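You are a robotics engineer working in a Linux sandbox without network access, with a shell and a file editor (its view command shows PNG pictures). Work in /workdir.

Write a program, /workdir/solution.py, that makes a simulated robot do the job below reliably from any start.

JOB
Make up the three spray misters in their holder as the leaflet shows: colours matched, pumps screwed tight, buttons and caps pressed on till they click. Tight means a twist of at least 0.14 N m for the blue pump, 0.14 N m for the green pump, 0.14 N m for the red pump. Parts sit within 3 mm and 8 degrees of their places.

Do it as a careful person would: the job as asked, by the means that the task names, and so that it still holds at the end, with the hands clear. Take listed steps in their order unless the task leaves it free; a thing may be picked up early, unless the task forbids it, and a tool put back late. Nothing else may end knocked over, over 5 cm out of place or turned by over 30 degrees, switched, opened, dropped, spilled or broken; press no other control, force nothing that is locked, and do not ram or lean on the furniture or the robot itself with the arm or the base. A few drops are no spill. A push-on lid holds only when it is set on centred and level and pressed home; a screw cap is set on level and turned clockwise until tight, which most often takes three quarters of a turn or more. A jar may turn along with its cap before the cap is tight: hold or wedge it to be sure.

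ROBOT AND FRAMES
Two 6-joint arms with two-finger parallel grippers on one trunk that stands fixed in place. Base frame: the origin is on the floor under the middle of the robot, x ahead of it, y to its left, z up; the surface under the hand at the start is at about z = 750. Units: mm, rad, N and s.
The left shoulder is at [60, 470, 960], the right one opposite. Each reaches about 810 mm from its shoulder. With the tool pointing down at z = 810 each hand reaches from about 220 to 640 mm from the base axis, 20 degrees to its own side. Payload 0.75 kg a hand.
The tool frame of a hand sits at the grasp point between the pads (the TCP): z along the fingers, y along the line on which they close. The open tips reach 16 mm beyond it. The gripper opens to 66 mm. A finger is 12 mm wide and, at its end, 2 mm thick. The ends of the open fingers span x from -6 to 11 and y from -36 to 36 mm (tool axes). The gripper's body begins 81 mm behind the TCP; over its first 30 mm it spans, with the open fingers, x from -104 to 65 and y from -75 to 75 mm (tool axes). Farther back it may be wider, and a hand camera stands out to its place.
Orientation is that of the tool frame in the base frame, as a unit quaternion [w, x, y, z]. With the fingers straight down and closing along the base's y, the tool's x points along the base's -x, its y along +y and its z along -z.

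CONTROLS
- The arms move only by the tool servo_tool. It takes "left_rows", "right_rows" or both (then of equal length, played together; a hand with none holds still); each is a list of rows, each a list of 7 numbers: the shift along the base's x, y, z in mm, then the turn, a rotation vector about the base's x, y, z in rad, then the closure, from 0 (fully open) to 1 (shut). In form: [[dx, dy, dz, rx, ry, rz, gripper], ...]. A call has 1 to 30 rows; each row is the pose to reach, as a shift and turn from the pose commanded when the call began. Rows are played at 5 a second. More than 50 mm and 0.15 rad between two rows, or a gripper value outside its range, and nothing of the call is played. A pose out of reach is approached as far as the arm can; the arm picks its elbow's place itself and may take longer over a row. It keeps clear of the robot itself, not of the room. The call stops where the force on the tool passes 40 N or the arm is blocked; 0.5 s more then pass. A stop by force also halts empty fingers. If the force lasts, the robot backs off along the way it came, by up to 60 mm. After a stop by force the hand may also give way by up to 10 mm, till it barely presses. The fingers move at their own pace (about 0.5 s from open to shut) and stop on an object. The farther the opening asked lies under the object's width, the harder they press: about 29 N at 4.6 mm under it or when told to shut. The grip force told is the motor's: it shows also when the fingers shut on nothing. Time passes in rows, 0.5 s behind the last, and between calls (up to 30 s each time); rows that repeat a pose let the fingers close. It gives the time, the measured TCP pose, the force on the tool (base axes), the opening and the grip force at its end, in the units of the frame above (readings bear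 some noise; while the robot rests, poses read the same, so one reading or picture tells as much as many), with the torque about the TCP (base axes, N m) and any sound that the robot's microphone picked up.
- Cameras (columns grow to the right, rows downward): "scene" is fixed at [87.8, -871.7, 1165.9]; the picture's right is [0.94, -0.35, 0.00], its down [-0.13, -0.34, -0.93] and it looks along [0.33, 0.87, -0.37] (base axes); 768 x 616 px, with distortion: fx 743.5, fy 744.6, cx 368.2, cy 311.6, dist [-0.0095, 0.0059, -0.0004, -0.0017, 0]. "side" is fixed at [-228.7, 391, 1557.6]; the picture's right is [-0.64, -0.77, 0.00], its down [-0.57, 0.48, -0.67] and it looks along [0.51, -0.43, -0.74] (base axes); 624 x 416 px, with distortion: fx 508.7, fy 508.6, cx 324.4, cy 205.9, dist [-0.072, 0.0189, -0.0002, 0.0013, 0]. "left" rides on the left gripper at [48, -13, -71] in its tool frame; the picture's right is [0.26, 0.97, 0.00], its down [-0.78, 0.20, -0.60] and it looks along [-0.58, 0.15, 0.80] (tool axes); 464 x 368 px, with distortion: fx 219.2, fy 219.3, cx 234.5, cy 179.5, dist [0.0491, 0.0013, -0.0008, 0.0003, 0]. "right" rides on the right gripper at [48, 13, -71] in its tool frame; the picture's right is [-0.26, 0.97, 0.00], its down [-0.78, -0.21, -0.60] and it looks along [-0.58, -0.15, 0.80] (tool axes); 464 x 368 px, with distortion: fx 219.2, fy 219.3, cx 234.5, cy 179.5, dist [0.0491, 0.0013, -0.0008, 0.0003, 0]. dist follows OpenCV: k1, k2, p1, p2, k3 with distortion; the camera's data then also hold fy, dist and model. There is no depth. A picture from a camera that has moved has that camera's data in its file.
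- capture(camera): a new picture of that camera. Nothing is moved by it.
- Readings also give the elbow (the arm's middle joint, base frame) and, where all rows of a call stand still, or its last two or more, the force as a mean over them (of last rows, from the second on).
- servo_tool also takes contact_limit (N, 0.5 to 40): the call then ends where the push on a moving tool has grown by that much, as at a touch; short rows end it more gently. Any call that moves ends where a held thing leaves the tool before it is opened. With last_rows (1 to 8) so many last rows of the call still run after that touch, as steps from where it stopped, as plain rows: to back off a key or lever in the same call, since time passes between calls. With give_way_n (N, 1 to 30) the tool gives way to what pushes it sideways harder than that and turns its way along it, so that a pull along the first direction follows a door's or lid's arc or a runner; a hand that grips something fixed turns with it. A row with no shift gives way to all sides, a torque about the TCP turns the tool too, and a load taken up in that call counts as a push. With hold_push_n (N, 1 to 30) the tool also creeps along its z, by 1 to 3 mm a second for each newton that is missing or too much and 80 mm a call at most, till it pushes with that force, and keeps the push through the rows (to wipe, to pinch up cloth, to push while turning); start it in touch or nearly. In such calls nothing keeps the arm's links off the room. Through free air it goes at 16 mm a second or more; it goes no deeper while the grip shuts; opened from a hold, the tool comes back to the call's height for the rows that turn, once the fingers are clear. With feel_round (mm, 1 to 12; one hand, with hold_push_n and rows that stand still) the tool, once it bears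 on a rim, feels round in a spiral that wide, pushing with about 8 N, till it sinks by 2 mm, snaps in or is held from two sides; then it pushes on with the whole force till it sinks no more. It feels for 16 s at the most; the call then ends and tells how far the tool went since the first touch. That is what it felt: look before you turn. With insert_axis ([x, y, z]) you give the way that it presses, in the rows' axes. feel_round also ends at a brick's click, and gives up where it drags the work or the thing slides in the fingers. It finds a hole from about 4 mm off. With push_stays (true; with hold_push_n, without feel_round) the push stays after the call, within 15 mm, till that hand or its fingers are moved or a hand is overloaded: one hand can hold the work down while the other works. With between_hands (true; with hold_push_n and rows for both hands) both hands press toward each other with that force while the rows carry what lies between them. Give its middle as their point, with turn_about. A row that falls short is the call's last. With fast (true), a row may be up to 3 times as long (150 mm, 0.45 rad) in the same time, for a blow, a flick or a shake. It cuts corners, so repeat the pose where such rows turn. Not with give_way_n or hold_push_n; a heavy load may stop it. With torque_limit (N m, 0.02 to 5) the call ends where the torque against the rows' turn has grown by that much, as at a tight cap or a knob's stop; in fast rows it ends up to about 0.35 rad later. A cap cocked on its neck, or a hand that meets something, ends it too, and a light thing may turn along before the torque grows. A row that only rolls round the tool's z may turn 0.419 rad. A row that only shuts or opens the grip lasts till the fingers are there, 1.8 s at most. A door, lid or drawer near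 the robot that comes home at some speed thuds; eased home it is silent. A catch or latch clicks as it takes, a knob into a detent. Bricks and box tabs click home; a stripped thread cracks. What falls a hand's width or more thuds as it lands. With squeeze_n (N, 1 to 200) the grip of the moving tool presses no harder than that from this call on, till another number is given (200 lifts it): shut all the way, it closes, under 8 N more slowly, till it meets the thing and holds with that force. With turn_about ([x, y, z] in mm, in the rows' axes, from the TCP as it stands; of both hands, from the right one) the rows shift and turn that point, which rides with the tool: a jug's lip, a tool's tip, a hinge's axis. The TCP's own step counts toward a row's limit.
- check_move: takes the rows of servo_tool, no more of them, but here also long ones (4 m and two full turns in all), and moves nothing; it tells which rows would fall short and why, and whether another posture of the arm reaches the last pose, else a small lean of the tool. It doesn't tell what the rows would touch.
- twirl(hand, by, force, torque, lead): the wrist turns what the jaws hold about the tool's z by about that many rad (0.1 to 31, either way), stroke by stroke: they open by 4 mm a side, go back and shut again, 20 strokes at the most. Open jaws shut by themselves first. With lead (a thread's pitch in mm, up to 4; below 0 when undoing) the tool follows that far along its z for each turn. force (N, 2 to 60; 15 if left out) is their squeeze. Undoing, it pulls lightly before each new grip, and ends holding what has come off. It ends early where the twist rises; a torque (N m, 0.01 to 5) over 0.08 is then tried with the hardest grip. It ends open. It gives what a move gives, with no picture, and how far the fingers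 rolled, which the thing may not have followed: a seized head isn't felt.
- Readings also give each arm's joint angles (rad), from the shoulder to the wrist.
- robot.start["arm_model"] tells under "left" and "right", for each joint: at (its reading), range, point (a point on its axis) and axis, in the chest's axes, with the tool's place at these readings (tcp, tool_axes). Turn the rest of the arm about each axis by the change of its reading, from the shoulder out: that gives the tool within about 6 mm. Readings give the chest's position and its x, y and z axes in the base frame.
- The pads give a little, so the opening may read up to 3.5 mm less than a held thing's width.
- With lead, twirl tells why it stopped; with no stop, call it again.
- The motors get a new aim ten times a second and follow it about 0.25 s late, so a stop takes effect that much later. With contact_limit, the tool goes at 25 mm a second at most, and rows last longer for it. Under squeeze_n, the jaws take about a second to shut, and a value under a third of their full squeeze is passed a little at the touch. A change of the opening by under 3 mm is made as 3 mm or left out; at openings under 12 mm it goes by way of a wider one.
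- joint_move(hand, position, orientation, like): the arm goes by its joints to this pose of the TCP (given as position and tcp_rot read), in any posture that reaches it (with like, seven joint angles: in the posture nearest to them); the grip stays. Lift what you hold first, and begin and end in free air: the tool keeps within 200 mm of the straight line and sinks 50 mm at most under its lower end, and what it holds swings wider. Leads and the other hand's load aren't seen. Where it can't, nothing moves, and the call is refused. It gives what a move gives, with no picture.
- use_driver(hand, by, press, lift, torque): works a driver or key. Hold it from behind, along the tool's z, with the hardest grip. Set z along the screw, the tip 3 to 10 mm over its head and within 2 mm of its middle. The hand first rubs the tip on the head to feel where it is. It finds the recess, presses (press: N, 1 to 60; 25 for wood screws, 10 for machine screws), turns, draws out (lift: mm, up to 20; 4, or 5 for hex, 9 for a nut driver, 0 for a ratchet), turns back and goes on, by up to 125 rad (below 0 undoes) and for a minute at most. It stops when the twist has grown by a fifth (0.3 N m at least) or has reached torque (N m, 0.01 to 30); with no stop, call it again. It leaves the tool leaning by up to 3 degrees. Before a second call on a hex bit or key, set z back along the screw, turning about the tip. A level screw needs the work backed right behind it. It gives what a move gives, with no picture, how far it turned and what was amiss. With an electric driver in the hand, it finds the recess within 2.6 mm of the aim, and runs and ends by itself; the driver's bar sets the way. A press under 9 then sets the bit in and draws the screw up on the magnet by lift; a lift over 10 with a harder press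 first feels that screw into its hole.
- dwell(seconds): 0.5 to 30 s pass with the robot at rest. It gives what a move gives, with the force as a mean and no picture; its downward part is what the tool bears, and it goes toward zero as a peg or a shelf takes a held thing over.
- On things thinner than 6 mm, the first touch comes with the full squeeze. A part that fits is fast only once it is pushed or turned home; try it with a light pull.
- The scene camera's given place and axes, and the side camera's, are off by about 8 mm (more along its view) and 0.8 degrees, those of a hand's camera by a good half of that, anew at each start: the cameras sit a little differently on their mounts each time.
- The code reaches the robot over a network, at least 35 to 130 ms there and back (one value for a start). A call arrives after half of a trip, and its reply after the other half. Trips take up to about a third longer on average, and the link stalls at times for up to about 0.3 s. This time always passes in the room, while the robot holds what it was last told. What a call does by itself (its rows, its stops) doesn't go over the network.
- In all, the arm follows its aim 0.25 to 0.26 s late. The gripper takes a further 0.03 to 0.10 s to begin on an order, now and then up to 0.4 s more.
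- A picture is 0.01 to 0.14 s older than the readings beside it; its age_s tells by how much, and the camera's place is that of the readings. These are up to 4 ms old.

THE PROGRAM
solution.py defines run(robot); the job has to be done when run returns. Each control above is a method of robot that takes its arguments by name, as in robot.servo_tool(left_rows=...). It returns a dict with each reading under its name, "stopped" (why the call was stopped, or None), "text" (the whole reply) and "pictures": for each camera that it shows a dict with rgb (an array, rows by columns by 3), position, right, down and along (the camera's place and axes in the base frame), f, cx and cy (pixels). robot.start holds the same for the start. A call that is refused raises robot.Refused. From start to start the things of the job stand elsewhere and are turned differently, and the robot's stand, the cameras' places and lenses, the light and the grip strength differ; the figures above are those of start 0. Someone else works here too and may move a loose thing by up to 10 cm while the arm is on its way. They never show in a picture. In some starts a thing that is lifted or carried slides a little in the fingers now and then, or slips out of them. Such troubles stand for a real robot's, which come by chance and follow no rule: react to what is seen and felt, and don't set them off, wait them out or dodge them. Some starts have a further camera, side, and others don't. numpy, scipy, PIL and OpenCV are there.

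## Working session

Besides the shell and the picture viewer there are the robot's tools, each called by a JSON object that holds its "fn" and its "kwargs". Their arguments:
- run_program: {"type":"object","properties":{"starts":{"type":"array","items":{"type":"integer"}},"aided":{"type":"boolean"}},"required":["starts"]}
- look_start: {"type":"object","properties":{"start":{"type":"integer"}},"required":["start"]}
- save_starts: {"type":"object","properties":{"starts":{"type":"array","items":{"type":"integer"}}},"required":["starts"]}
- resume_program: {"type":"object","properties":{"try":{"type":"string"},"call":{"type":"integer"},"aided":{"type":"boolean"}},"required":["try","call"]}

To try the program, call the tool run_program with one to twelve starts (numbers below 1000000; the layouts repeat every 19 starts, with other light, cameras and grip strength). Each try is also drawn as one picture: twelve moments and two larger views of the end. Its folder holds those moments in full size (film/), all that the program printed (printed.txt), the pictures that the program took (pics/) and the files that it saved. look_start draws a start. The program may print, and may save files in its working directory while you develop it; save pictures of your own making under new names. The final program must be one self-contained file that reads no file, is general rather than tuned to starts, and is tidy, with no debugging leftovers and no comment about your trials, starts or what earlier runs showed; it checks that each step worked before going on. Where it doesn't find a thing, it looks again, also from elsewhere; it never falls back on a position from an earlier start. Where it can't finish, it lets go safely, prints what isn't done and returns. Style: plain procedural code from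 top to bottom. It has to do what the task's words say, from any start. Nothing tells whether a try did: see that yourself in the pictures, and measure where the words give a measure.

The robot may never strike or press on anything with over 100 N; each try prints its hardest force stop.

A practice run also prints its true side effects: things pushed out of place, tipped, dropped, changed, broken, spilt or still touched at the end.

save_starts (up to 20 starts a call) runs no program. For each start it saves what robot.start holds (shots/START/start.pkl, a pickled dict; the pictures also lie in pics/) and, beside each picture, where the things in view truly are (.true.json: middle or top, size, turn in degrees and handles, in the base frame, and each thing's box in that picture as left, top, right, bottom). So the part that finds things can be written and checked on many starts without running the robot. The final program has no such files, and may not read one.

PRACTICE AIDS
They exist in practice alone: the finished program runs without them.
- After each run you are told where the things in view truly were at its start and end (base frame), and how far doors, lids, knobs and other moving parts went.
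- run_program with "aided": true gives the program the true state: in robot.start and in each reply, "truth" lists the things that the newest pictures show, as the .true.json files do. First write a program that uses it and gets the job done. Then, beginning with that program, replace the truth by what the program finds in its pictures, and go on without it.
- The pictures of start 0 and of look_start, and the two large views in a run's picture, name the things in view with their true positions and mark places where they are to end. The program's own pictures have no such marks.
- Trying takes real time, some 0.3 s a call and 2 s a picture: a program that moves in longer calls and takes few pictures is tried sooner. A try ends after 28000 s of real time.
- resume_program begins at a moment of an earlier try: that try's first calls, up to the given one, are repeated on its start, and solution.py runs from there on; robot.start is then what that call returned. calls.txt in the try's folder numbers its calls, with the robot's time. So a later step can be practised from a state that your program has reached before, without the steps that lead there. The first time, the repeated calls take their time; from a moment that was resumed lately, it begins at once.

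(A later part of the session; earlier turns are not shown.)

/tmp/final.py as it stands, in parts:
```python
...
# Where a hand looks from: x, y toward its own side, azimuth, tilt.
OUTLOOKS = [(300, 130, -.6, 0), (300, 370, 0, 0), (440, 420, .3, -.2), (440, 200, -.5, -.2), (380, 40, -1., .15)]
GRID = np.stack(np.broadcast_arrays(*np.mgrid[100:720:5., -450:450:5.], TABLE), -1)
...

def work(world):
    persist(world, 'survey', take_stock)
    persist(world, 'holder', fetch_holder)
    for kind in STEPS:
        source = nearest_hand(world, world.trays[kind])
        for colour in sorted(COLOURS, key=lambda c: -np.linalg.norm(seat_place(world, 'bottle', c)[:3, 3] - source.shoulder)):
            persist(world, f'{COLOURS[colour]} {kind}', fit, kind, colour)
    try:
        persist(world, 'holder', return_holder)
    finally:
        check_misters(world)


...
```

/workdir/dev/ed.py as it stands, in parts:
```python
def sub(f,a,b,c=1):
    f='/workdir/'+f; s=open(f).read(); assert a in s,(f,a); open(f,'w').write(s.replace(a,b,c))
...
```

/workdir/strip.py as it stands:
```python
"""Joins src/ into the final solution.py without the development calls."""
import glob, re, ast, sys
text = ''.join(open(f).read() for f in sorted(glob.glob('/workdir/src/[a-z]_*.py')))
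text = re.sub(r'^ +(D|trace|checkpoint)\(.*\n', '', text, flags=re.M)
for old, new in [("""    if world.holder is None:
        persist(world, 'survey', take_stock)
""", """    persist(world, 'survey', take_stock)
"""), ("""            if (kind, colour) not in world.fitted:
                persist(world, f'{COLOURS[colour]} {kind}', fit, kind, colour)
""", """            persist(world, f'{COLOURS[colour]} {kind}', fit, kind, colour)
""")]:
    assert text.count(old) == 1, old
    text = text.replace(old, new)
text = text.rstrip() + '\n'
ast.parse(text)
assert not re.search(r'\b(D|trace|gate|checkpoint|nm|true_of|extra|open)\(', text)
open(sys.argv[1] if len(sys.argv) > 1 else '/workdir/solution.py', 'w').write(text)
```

```bash
cd /workdir; cat > /tmp/e2.py <<'EOF'
import sys; sys.path.insert(0,'dev')
from ed import *
sub('src/f_survey.py', "OUTLOOKS = [(300, 130, -.6, 0), (300, 370, 0, 0),", "OUTLOOKS = [(300, 130, -.6, 0), (290, 250, -.4, -.2), (300, 370, 0, 0),")
sub('src/i_job.py', "        work(world)\n    except Setback as setback:", "        work(world)\n    except (Setback, robot.Refused) as setback:")
EOF
python /tmp/e2.py; python strip.py /tmp/final.py; wc /tmp/final.py; sed -n 1,470p /tmp/final.py
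```

```text
 1859 11719 87535 /tmp/final.py
"""Makes up three spray misters in their holder, guided by the two hand cameras.

Units are mm, rad and N; a pose is a 4 x 4 matrix. Every part is drawn about its upright z axis from its foot.
"""
import re
from types import SimpleNamespace as Record

import cv2
import numpy as np
from scipy.ndimage import map_coordinates
from scipy.spatial.transform import Rotation

RED, GREEN, BLUE, GREY, EITHER = range(5)
COLOURS = {RED: 'red', GREEN: 'green', BLUE: 'blue'}
UP = np.array([0., 0., 1.])
TABLE, TRAY = 750., 753.8
# The beam that the arms stand on.
BEAM_FRONT, BEAM_TOP = 176., 826.

HOLDER_SIZE, POCKET_SIZE, LABEL_SIZE = (310., 100., 34.), (51.2, 41.4), (72., 20.)
POCKET_X, POCKET_Y, LABEL_Y = {BLUE: -100., GREEN: 0., RED: 100.}, 5., -34.
BOTTLE_HALF, BOTTLE_CORNER, SLEEVE = (24.1, 19.1), 6.7, (7.8, 78.3)
# A bottle gives in the grip: by these shares it shrinks between the fingers and swells across them.
SQUASH, BULGE = .07, .02

# The round bodies of each part as (radius, foot, top, chamfer at the top), and its bore.
DRUMS = dict(bottle=[(11.9, 94., 120., 0.)], ring=[(17.5, 0., 9.5, .7)],
             tube=[(2.1, 0., 96., 0.), (7.4, 96., 112.5, 0.), (11.5, 112.5, 114.5, 0.)],
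             pump=[(15., 0., 19., 1.3), (9.9, 19., 26.8, .3), (2., 26.8, 36.7, 0.)],
             button=[(7., 0., 14.5, .3)], cap=[(11., 0., 29., 0.)])
BORE = dict(bottle=9.15, ring=12.75, tube=6.25)

# The inner face of a finger in the tool frame: its two tip corners, the ways of its edges from there, the pad's middle.
TIP_A, TIP_B = np.array([7.98, .75, 16.8]), np.array([-1.92, .4, 15.8])
EDGE_A, EDGE_B = np.array([.197, .45, -1.]), np.array([-.35, .094, -1.])
PAD = np.array([3., 0., 10.])
OPEN = 66.


class Setback(Exception):
    """A step has not worked."""


# ---------------------------------------------------------------- poses

def rot(w):
    return cv2.Rodrigues(np.asarray(w, float))[0]


def rotvec(R):
    return Rotation.from_matrix(R).as_rotvec()


def pose(p=(0, 0, 0), R=np.eye(3)):
    T = np.eye(4)
    T[:3, :3], T[:3, 3] = R, p
    return T


def inv(T):
    return pose(-T[:3, :3].T @ T[:3, 3], T[:3, :3].T)


def apply(T, points):
    return np.asarray(points, float) @ T[:3, :3].T + T[:3, 3]


def nudged(T, step):
    return pose(T[:3, 3] + step[:3], rot(step[3:]) @ T[:3, :3])


def between(A, B):
    """The step that takes pose A to pose B."""
    return np.r_[B[:3, 3] - A[:3, 3], rotvec(B[:3, :3] @ A[:3, :3].T)]


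def raised(T, height):
    return pose(T[:3, 3] + height * UP, T[:3, :3])


def unit(v):
    return v / np.maximum(np.linalg.norm(v, axis=-1, keepdims=True), 1e-12)


def heading(v):
    return np.arctan2(v[1], v[0])


def wrapped(angle, period=2 * np.pi):
    return (angle + period / 2) % period - period / 2


def carried(lever):
    """Turns a small step of a frame into the step of a frame fixed to it at this lever."""
    A = np.eye(6)
    A[:3, 3:] = np.cross(np.eye(3), lever).T
    return A


def both(R):
    return np.kron(np.eye(2), R)


def hand_pose(pad, azimuth, tilt=0.):
    """The tool with its pads at this point, closing level, its fingers leaning by tilt toward the azimuth."""
    R = rot(azimuth * UP) @ rot([0, np.pi - tilt, 0])
    return pose(np.asarray(pad, float) - R @ PAD, R)


# ---------------------------------------------------------------- what is known of arms and things
# One Kalman filter holds the errors of both arms' readings and the poses of all things.

JOINTS = [0, 1, 3, 4, 5, 6]
# Joint offsets, joint sag, shift and lean of the shoulder, offset of the tool, and a rest that changes with posture.
ARM_ERRORS = np.r_[[.04] * 6, [.03] * 4, [8.] * 3, [.01] * 2, [1.5] * 3, [.005] * 3, [.6] * 3, [.002] * 3]
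POSTURE = slice(21, 27)
WRIST, LEAST_ELBOW = np.array([0., 0., -200.]), .4


def add_states(world, spread):
    n = len(world.cov)
    world.cov = np.pad(world.cov, (0, len(spread)))
    world.cov[n:, n:] = np.diag(np.square(spread))
    return slice(n, n + len(spread))


def new_hand(world, name):
    start = world.robot.start
    model, lens = start['arm_model'][name], start['pictures'][name]
    chest = np.array(start['chest position'])
    tool = pose(model['tcp'] + chest, Rotation.from_matrix(np.transpose(model['tool_axes'])).as_matrix())
    axes = Rotation.from_matrix(np.transpose([lens['right'], lens['down'], lens['along']])).as_matrix()
    hand = Record(kind='hand', parent=None, name=name, tool=tool, at=np.array(model['at'])[JOINTS], range=np.array(model['range'])[JOINTS],
                  axes=unit(np.array(model['axis'])[JOINTS]), points=np.array(model['point'])[JOINTS] + chest,
                  error=np.zeros(len(ARM_ERRORS)), states=add_states(world, ARM_ERRORS), lens=lens,
                  mount=inv(tool) @ pose(lens['position'], axes), closure=0., gap=OPEN, held=None,
                  sent=tool, sag=np.zeros(6), way=0., rub=0., parked=False)
    hand.q, hand.shoulder, hand.range[2, 0] = hand.at, hand.points[1], LEAST_ELBOW
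    hand.span = np.linalg.norm(apply(chain(hand, hand.range[:, 0])[0], WRIST) - hand.shoulder)
    return hand


def chain(hand, q):
    """The tool's pose as the robot reads it at these joint angles, and its Jacobian."""
    T, axes, points = np.eye(4), [], []
    for axis, point, angle in zip(hand.axes, hand.points, q - hand.at):
        axes.append(T[:3, :3] @ axis)
        points.append(apply(T, point))
        R = rot(axis * angle)
        T = T @ pose(point - R @ point, R)
    T = T @ hand.tool
    return T, np.vstack([np.cross(axes, T[:3, 3] - points).T, np.transpose(axes)])


def true_chain(hand, q):
    """The tool's true pose at these readings, and how it changes with the arm's errors."""
    e = hand.error
    load = chain(hand, q)[1][2, 1:5] / 500
    T, J = chain(hand, q + e[:6] + np.r_[0, e[6:10] * load, 0])
    lean = rot([e[13], e[14], 0])
    tool = e[15:21] + e[POSTURE]
    T = pose(hand.shoulder + e[10:13] - lean @ hand.shoulder, lean) @ T @ pose(tool[:3], rot(tool[3:]))
    return T, np.hstack([J, J[:, 1:5] * load, carried(T[:3, 3] - hand.shoulder)[:, :5], both(T[:3, :3]), both(T[:3, :3])])


def take_readings(world, hand, reply):
    angles = np.array(reply[hand.name + '_joint angles'])[JOINTS]
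    w, x, y, z = reply[hand.name + '_tcp_rot']
    T, J = chain(hand, angles)
    miss = between(T, pose(reply[hand.name + '_position'], Rotation.from_quat([x, y, z, w]).as_matrix()))
    weight = 1 / np.r_[[.08] * 3, [8e-4] * 3] ** 2
    q = angles + np.linalg.solve(J.T * weight @ J + np.eye(6) / 5e-4 ** 2, J.T * weight @ miss)
    kept = np.exp(-np.linalg.norm(q - hand.q) / 1.5)
    rest = np.arange(len(world.cov))[hand.states][POSTURE]
    hand.error[POSTURE] *= kept
    world.cov[rest] *= kept
    world.cov[:, rest] *= kept
    world.cov[rest, rest] += (1 - kept ** 2) * ARM_ERRORS[POSTURE] ** 2
    hand.q, hand.gap, hand.force = q, reply[hand.name + '_finger_gap'], np.array(reply[hand.name + '_ft_force'])


def new_thing(world, kind, colour, T, spread, parent=None):
    """A thing lies at T in its parent's frame: the room, the holder, a bottle or a hand."""
    thing = Record(kind=kind, colour=colour, T=T, parent=parent, support=None, hits=0, misses=0, home=None, clicked=False, fast=False)
    spare = world.spare.pop() if world.spare else None
    thing.states = spare or add_states(world, spread)
    reset(world, thing, T, spread, parent)
    world.things.append(thing)
    return thing


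def forget(world, thing):
    world.things[:] = [t for t in world.things if t is not thing]
    world.spare.append(thing.states)


def reset(world, thing, T, spread, parent):
    thing.T, thing.parent = T, parent
    world.cov[thing.states] = world.cov[:, thing.states] = 0
    loosen(world, thing, spread)


def loosen(world, thing, spread):
    world.cov[thing.states, thing.states] += np.diag(np.square(spread))


def locate(world, thing):
    """A thing's pose in the room, and how it changes with the filter's states."""
    F = np.zeros((6, len(world.cov)))
    if thing is None:
        return np.eye(4), F
    if thing.kind == 'hand':
        T, F[:, thing.states] = true_chain(thing, thing.q)
        return T, F
    base, F = locate(world, thing.parent)
    T = base @ thing.T
    F = carried(T[:3, 3] - base[:3, 3]) @ F
    F[:, thing.states] += both(base[:3, :3])
    return T, F


def place_of(thing):
    if thing is None:
        return np.eye(4)
    return true_chain(thing, thing.q)[0] if thing.kind == 'hand' else place_of(thing.parent) @ thing.T


def correct(world, change):
    for hand in world.hands:
        hand.error += change[hand.states]
    for thing in world.things:
        thing.T = nudged(thing.T, change[thing.states])


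def stand_upright(world, thing, height):
    """Tells the filter that a thing stands upright at this height in its parent."""
    states = np.arange(thing.states.start + 2, thing.states.start + 5)
    gain = world.cov[:, states] @ np.linalg.inv(world.cov[np.ix_(states, states)] + np.diag(np.square([.3, .003, .003])))
    world.cov = world.cov - gain @ world.cov[states]
    correct(world, gain @ [height - thing.T[2, 3], *np.cross(thing.T[:3, 2], UP)[:2]])


# ---------------------------------------------------------------- outlines
# An outline has a row for each edge point: place, tangent, way to the duller side, picture channel, weight.

def segment(a, b, out, channel, step=4., weight=1., trim=1.5):
    along = unit(b - a)
    n = max(2, round(np.linalg.norm(b - a) / step))
    return np.c_[np.linspace(a + along * trim, b - along * trim, n), np.tile([*along, *out, channel, weight], (n, 1))]


def rectangle(middle, size, sign, channel, step=4.):
    corners = middle + np.array([(-1, -1, 0), (1, -1, 0), (1, 1, 0), (-1, 1, 0)]) * [size[0] / 2, size[1] / 2, 0]
    return [segment(a, b, sign * np.cross(unit(b - a), UP), channel, step, trim=2.5)
            for a, b in zip(corners, np.roll(corners, -1, 0))]


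def arc(radius, z, angles, sign, channel, weight=1.):
    out = np.c_[np.cos(angles), np.sin(angles), 0 * angles]
    return np.c_[radius * out + z * UP, np.cross(UP, out), sign * out, np.tile([channel, weight], (len(out), 1))]


def round_about(eye, radius, count):
    """Angles round the z axis, which of them face the eye, and the two at which a drum is grazed."""
    half = np.arccos(min(1, radius / max(np.hypot(*eye[:2]), 1e-6)))
    angles = (np.arange(count) + .5) / count * 2 * np.pi - np.pi
    return heading(eye) + angles, np.abs(angles) < half, heading(eye) + np.array([-half, half] if half > .3 else [])


def drum_outline(eye, drum, channel, count=24, foot=1., top=1., sides=1., flare=0.):
    radius, z0, z1, chamfer = drum
    angles, near, grazed = round_about(eye, radius, count)
    rim = near != (eye[2] > z1)
    steep = np.cos(angles) * eye[0] + np.sin(angles) * eye[1] - radius + eye[2] - z1 > 0
    edges = [arc(radius, z1 - chamfer, angles[rim & steep], 1, channel, top), arc(radius - chamfer, z1, angles[rim & ~steep], 1, channel, top),
             arc(radius + flare, z0, angles[near != (eye[2] < z0)], 1, channel, foot)]
    for angle in grazed if z1 - z0 > 4 else []:
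        out = np.array([np.cos(angle), np.sin(angle), 0])
        edges.append(segment((radius + flare) * out + z0 * UP, radius * out + (z1 - chamfer) * UP, out, channel, 3., sides))
    return edges


def holder_outline(eye):
    top, edges = HOLDER_SIZE[2], []
    for colour, x in POCKET_X.items():
        edges += rectangle([x, POCKET_Y, top], POCKET_SIZE, -1, GREY) + rectangle([x, LABEL_Y, top + .5], LABEL_SIZE, 1, colour)
    return edges + [e for e in rectangle((top - .5) * UP, HOLDER_SIZE, -1, GREY, 6.) if (e[0, :3] - eye) @ e[0, 6:9] < 0]


def sleeve_outline(eye, colour):
    half, edges = np.array([*BOTTLE_HALF, 0]), [np.zeros((0, 11))]
    for corner in (1, 1, 0), (-1, 1, 0), (-1, -1, 0), (1, -1, 0):
        middle = (half - BOTTLE_CORNER) * corner
        for angle in round_about(eye - middle, BOTTLE_CORNER, 1)[2]:
            out = np.array([np.cos(angle), np.sin(angle), 0])
            if min((out * corner)[:2]) > 0:
                foot = middle + BOTTLE_CORNER * out
                edges.append(segment(foot + SLEEVE[0] * UP, foot + SLEEVE[1] * UP, out, colour, 6., trim=5.))
    for out in np.vstack([np.eye(3)[:2], -np.eye(3)[:2]]):
        face, along = out * half, np.cross(UP, out) * (half - BOTTLE_CORNER)
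        if (eye - face) @ out > 8:
            edges += [segment(face - along + z * UP, face + along + z * UP, way * UP, colour, 3., trim=0.)
                      for z, way in zip(SLEEVE, (-1, 1))]
    return edges


def outline(kind, colour, eye, lifted=False):
    """The edges of a thing as seen from this point of its own frame. Off its dark tray, a white part may be the duller side."""
    drums, white = DRUMS.get(kind), EITHER if lifted else GREY
    if kind == 'holder':
        edges = holder_outline(eye)
    elif kind == 'bottle':
        edges = drum_outline(eye, drums[0], GREY, foot=0, top=.3, sides=0) + (sleeve_outline(eye, colour) if colour in COLOURS else [])
    elif kind == 'ring':
        angles, near, _ = round_about(eye, BORE[kind], 24)
        edges = drum_outline(eye, drums[0], colour, 32) \
            + [arc(BORE[kind], drums[0][2], angles[near], -1, colour), arc(BORE[kind], 2.4, angles[~near], -1, colour)]
    elif kind == 'tube':
        edges = drum_outline(eye, drums[0], white, foot=0, top=0, sides=.3 * lifted) + drum_outline(eye, drums[1], white, foot=0, top=0, sides=.5) \
            + [arc(drums[2][0], drums[2][2], round_about(eye, 0, 24)[0], 1, white if eye[2] > 300 else EITHER, .5)]
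    elif kind == 'pump':
        edges = drum_outline(eye, drums[0], colour, 32) + drum_outline(eye, drums[1], colour, foot=0) \
            + drum_outline(eye, drums[2], white, 8, foot=0, top=.5, sides=1.)
    elif kind == 'cap':
        angles, near, _ = round_about(eye, drums[0][0], 24)
        edges = drum_outline(eye, drums[0], white, foot=1. if lifted else .3, sides=1. if lifted else .5, flare=.7) \
            + [arc(drums[0][0], drums[0][2], angles[near], 1, GREY, .7)]
    else:
        edges = drum_outline(eye, drums[0], white)
    if kind in ('bottle', 'tube'):
        edges.append(arc(BORE[kind], drums[-1][2], round_about(eye, 0, 24)[0], -1, GREY))
    edges = np.vstack(edges)
    return edges[edges[:, 10] > 0]


def solids(kind):
    """What a thing hides, as (radius or half sizes, foot, top)."""
    if kind == 'holder':
        return [((HOLDER_SIZE[0] / 2, HOLDER_SIZE[1] / 2), 0., HOLDER_SIZE[2])]
    if kind == 'rack':
        return [((85., 12.), 0., 95.)]
    if kind == 'bottle':
        return [(BOTTLE_HALF, 0., 86.), (12., 86., 120.)]
    return [(radius - chamfer / 2, foot, top - chamfer / 2) for radius, foot, top, chamfer in DRUMS[kind]]


def hidden(solid, eye, points, grow):
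    size, z0, z1 = solid
    ray = points - eye
    ray[np.abs(ray) < 1e-9] = 1e-9
    slabs = [(2, z0, z1)] + ([] if np.isscalar(size) else [(k, -size[k], size[k]) for k in (0, 1)])
    spans = [np.sort([(low - grow - eye[k]) / ray[:, k], (high + grow - eye[k]) / ray[:, k]], 0) for k, low, high in slabs]
    if np.isscalar(size):
        a, b = ray[:, 0] ** 2 + ray[:, 1] ** 2, ray[:, :2] @ eye[:2]
        root = np.sqrt(np.maximum(b * b - a * (eye[:2] @ eye[:2] - (size + grow) ** 2), 0))
        spans.append([(-b - root) / a, (-b + root) / a])
    enter, leave = np.max(spans, 0)[0], np.min(spans, 0)[1]
    return (enter < leave) & (leave > 0) & (enter < 1)


# ---------------------------------------------------------------- pictures

# A bright side spills over its edge by so many pixels.
GLARE = .14


def pixels(lens, points):
    depth = np.maximum(points[..., 2], 1.)
    x, y = np.clip(points[..., 0] / depth, -2, 2), np.clip(points[..., 1] / depth, -2, 2)
    k1, k2, p1, p2, k3 = map(float, lens['dist'])
    r2 = x * x + y * y
    scale = 1 + r2 * (k1 + r2 * (k2 + r2 * k3))
    return np.stack([lens['f'] * (x * scale + 2 * p1 * x * y + p2 * (r2 + 2 * x * x)) + lens['cx'],
                     lens['fy'] * (y * scale + p1 * (r2 + 2 * y * y) + 2 * p2 * x * y) + lens['cy']], -1)


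def sample(image, at):
    at = at.astype(np.float32)
    return cv2.remap(image, at[..., 0], at[..., 1], cv2.INTER_LINEAR, borderMode=cv2.BORDER_REPLICATE)


def channels(rgb):
    """Redness, greenness, blueness and brightness, with the brightest surfaces taken as white."""
    image = rgb.astype(np.float32)
    spots = cv2.blur(image, (5, 5))[::4, ::4].reshape(-1, 3)
    image *= 200 / np.maximum(np.median(spots[spots.min(1) >= np.percentile(spots.min(1), 90)], 0), 1)
    grey = image.mean(2, keepdims=True)
    return cv2.GaussianBlur(np.concatenate([1.5 * (image - grey), grey], 2), (0, 0), .7)


def blind_spots(hand):
    """The picture's border and what the fingers cover."""
    mask = np.ones(hand.lens['rgb'].shape[:2], np.uint8)
    mask[1:-1, 1:-1] = 0
    face = np.vstack([np.linspace(TIP_A + EDGE_A * 60, TIP_A, 8), np.linspace(TIP_B, TIP_B + EDGE_B * 90, 10)]) + [0, hand.gap / 2, 0]
    for side in -1, 1:
        at = pixels(hand.lens, apply(inv(hand.mount), face * [1, side, 1]))
        far = at[0] + unit(at[0] - at[1]) * 400
        cv2.fillPoly(mask, [np.vstack([at, [at[-1, 0], 900], [far[0], 900], far]).round().astype(np.int32)], 1)
    return cv2.dilate(mask, np.ones((7, 7), np.uint8)).astype(np.float32)


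def take_picture(world, hand):
    rgb = listen(world, world.robot.capture(camera=hand.name))['pictures'][hand.name]['rgb']
    return Record(hand=hand, rgb=rgb, image=channels(rgb), blind=blind_spots(hand))


def camera_of(hand):
    return place_of(hand) @ hand.mount


def in_picture(lens, seen, edges):
    """Where the edges fall, their normals there, and how many pixels they move per mm in the camera's axes."""
    points = apply(seen, edges[:, :3])
    at = pixels(lens, points)
    slope = np.stack([pixels(lens, points + step) - at for step in .01 * np.eye(3)], -1) / .01
    normal = unit(np.einsum('nij,nj->ni', slope, edges[:, 3:6] @ seen[:3, :3].T))[:, ::-1] * [1, -1]
    gain = np.einsum('ni,nij->nj', normal, slope)
    sign = np.sign(np.einsum('nj,nj->n', gain, edges[:, 6:9] @ seen[:3, :3].T))[:, None]
    return at, normal * sign, gain * sign


def find_edges(image, at, normal, channel, reach):
    """How far along its normal each edge is found, and how clearly."""
    steps = np.arange(-reach - 1.5, reach + 1.51, .5)
    rows = np.arange(len(at))
    line = at[:, None] + normal[:, None] * steps[:, None]
    across = (normal[:, ::-1] * [1, -1])[:, None]
    profile = sum(sample(image, line + across * k)[rows, :, np.minimum(channel, GREY).astype(int)] for k in (-1, 0, 1)) / 3
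    fall = (profile[:, :-4] - profile[:, 4:]) / 2
    fall = np.where(channel[:, None] == EITHER, np.abs(fall), fall)
    peak = (fall[:, 1:-1] >= fall[:, :-2]) & (fall[:, 1:-1] > fall[:, 2:])
    score = peak * np.sqrt(np.maximum(fall[:, 1:-1], 0)) * np.exp(-.5 * (steps[3:-3] / reach) ** 2)
    best = score.argmax(1) + 1
    a, b, c = fall[rows, best - 1], fall[rows, best], fall[rows, best + 1]
    found = (score.max(1) > 0) & (b > 2)
    return found * (steps[2:-2][best] + .25 * (a - c) / np.minimum(a - 2 * b + c, -1e-6) - GLARE * (channel != EITHER)), found * b * b / (b * b + 25)


def fit_mount(hand, pictures):
    """Finds where the camera sits on the hand, from the open fingers against the brightest of these pictures."""
    grey = np.percentile([rgb.mean(2) for rgb in pictures], 85, axis=0).astype(np.float32)
    image = cv2.merge([cv2.GaussianBlur(grey, (0, 0), .8)] * 4)
    edges = []
    for side in -1, 1:
        a, b = (TIP_A + [0, OPEN / 2, 0]) * [1, side, 1], (TIP_B + [0, OPEN / 2, 0]) * [1, side, 1]
        edges += [segment(a, a + 40 * EDGE_A * [1, side, 1], [0, -side, 0], GREY, 2.5, trim=2.), segment(a, b, -UP, GREY, 2.5, trim=2.5),
                  segment(b, b + 62 * EDGE_B * [1, side, 1], [0, side, 0], GREY, 3., trim=3.)]
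    edges = np.vstack(edges)
    normal = in_picture(hand.lens, inv(hand.mount), edges)[1]
    shifts = np.mgrid[-9:9.1:.75, -9:9.1:.75, -16:16.1:1.].reshape(3, -1).T
    at = pixels(hand.lens, apply(inv(hand.mount), edges[:, :3]) - shifts[:, None])
    soft = cv2.GaussianBlur(np.log(np.clip(grey, 30, 160)), (0, 0), 2)
    mount = hand.mount @ pose(shifts[(sample(soft, at - normal) - sample(soft, at + normal)).sum(1).argmax()])
    prior = np.diag(1 / np.r_[[4.] * 3, [.005] * 3] ** 2)
    for reach in 5, 4, 3, 2, 2, 2:
        at, normal, gain = in_picture(hand.lens, inv(mount), edges)
        miss, clear = find_edges(image, at, normal, edges[:, 9], reach)
        gain = gain @ mount[:3, :3].T
        J = -np.c_[gain, np.cross(edges[:, :3] - mount[:3, 3], gain)]
        weight = clear * (at[:, 1] < len(grey) - 5) / (1 + (5 * miss / reach) ** 2) / .5 ** 2
        mount = nudged(mount, np.linalg.solve(J.T * weight @ J + prior, J.T * weight @ miss + prior @ between(mount, hand.mount)))
    hand.mount = mount


# ---------------------------------------------------------------- matching outlines to pictures

ON_TRAY = np.array([30., 30., .7, .004, .004, .2])
SLID_ON_TOP = np.array([3., 3., 0., 0., 0., .04])
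SLID_IN_HAND = np.array([2., .3, 3., .02, .08, .06])
```

```bash
cd /workdir; rm -rf src_v10; cp -r src src_v10; python strip.py; cp solution.py final_v10.py; grep -n "\bD(\|trace(\|checkpoint\|true_of\|DEV\|truth\|open(" solution.py; python -m pyflakes solution.py 2>&1 | head; python -c "
import ast,builtins,sys
src=open('solution.py').read(); t=ast.parse(src)
ns={}; exec(src,ns)
names={n.id for n in ast.walk(t) if isinstance(n,ast.Name) and isinstance(n.ctx,ast.Load)}
stored={n.id for n in ast.walk(t) if isinstance(n,ast.Name) and isinstance(n.ctx,ast.Store)}|{a.arg for n in ast.walk(t) if isinstance(n,ast.arguments) for a in n.args+n.kwonlyargs+[x for x in (n.vararg,n.kwarg) if x]}|{n.name for n in ast.walk(t) if isinstance(n,(ast.FunctionDef,ast.ExceptHandler))}
print('undefined',names-stored-set(ns)-set(dir(builtins)))
print('unused',[k for k in ns if k not in names and not k.startswith('__')])
"; tail -42 solution.py
```

```text
python3.13: No module named pyflakes
undefined set()
unused ['run']
        raise Setback('the holder is not to be seen')
    add_rack(world)
    world.holder = known(world, 'holder')[0]
    world.home = holder_place(world)


def new_world(robot):
    world = Record(robot=robot, reply=robot.start, cov=np.zeros((0, 0)), things=[], spare=[], shades=[], trays={}, fitted={},
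                   home=None, holder=None, hint=None, clicks=0, attempt=0, chance=np.random.default_rng(0))
    world.hands = [new_hand(world, name) for name in ('left', 'right')]
    return world


def work(world):
    persist(world, 'survey', take_stock)
    persist(world, 'holder', fetch_holder)
    for kind in STEPS:
        source = nearest_hand(world, world.trays[kind])
        for colour in sorted(COLOURS, key=lambda c: -np.linalg.norm(seat_place(world, 'bottle', c)[:3, 3] - source.shoulder)):
            persist(world, f'{COLOURS[colour]} {kind}', fit, kind, colour)
    try:
        persist(world, 'holder', return_holder)
    finally:
        check_misters(world)


def run(robot):
    world = new_world(robot)
    try:
        work(world)
    except (Setback, robot.Refused) as setback:
        print(setback)
    for hand in world.hands:
        try:
            if hand.held is not None:
                put_back(world, hand)
            hand.closure = 0.
            park(world, hand)
        except (Setback, robot.Refused) as setback:
            print(f'{hand.name} hand: {setback}')
    missing = [f'{COLOURS[colour]} {kind}' for kind in STEPS for colour in COLOURS if (kind, colour) not in world.fitted]
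    print('Not done: ' + ', '.join(missing) if missing else 'The three misters are made up.')
```

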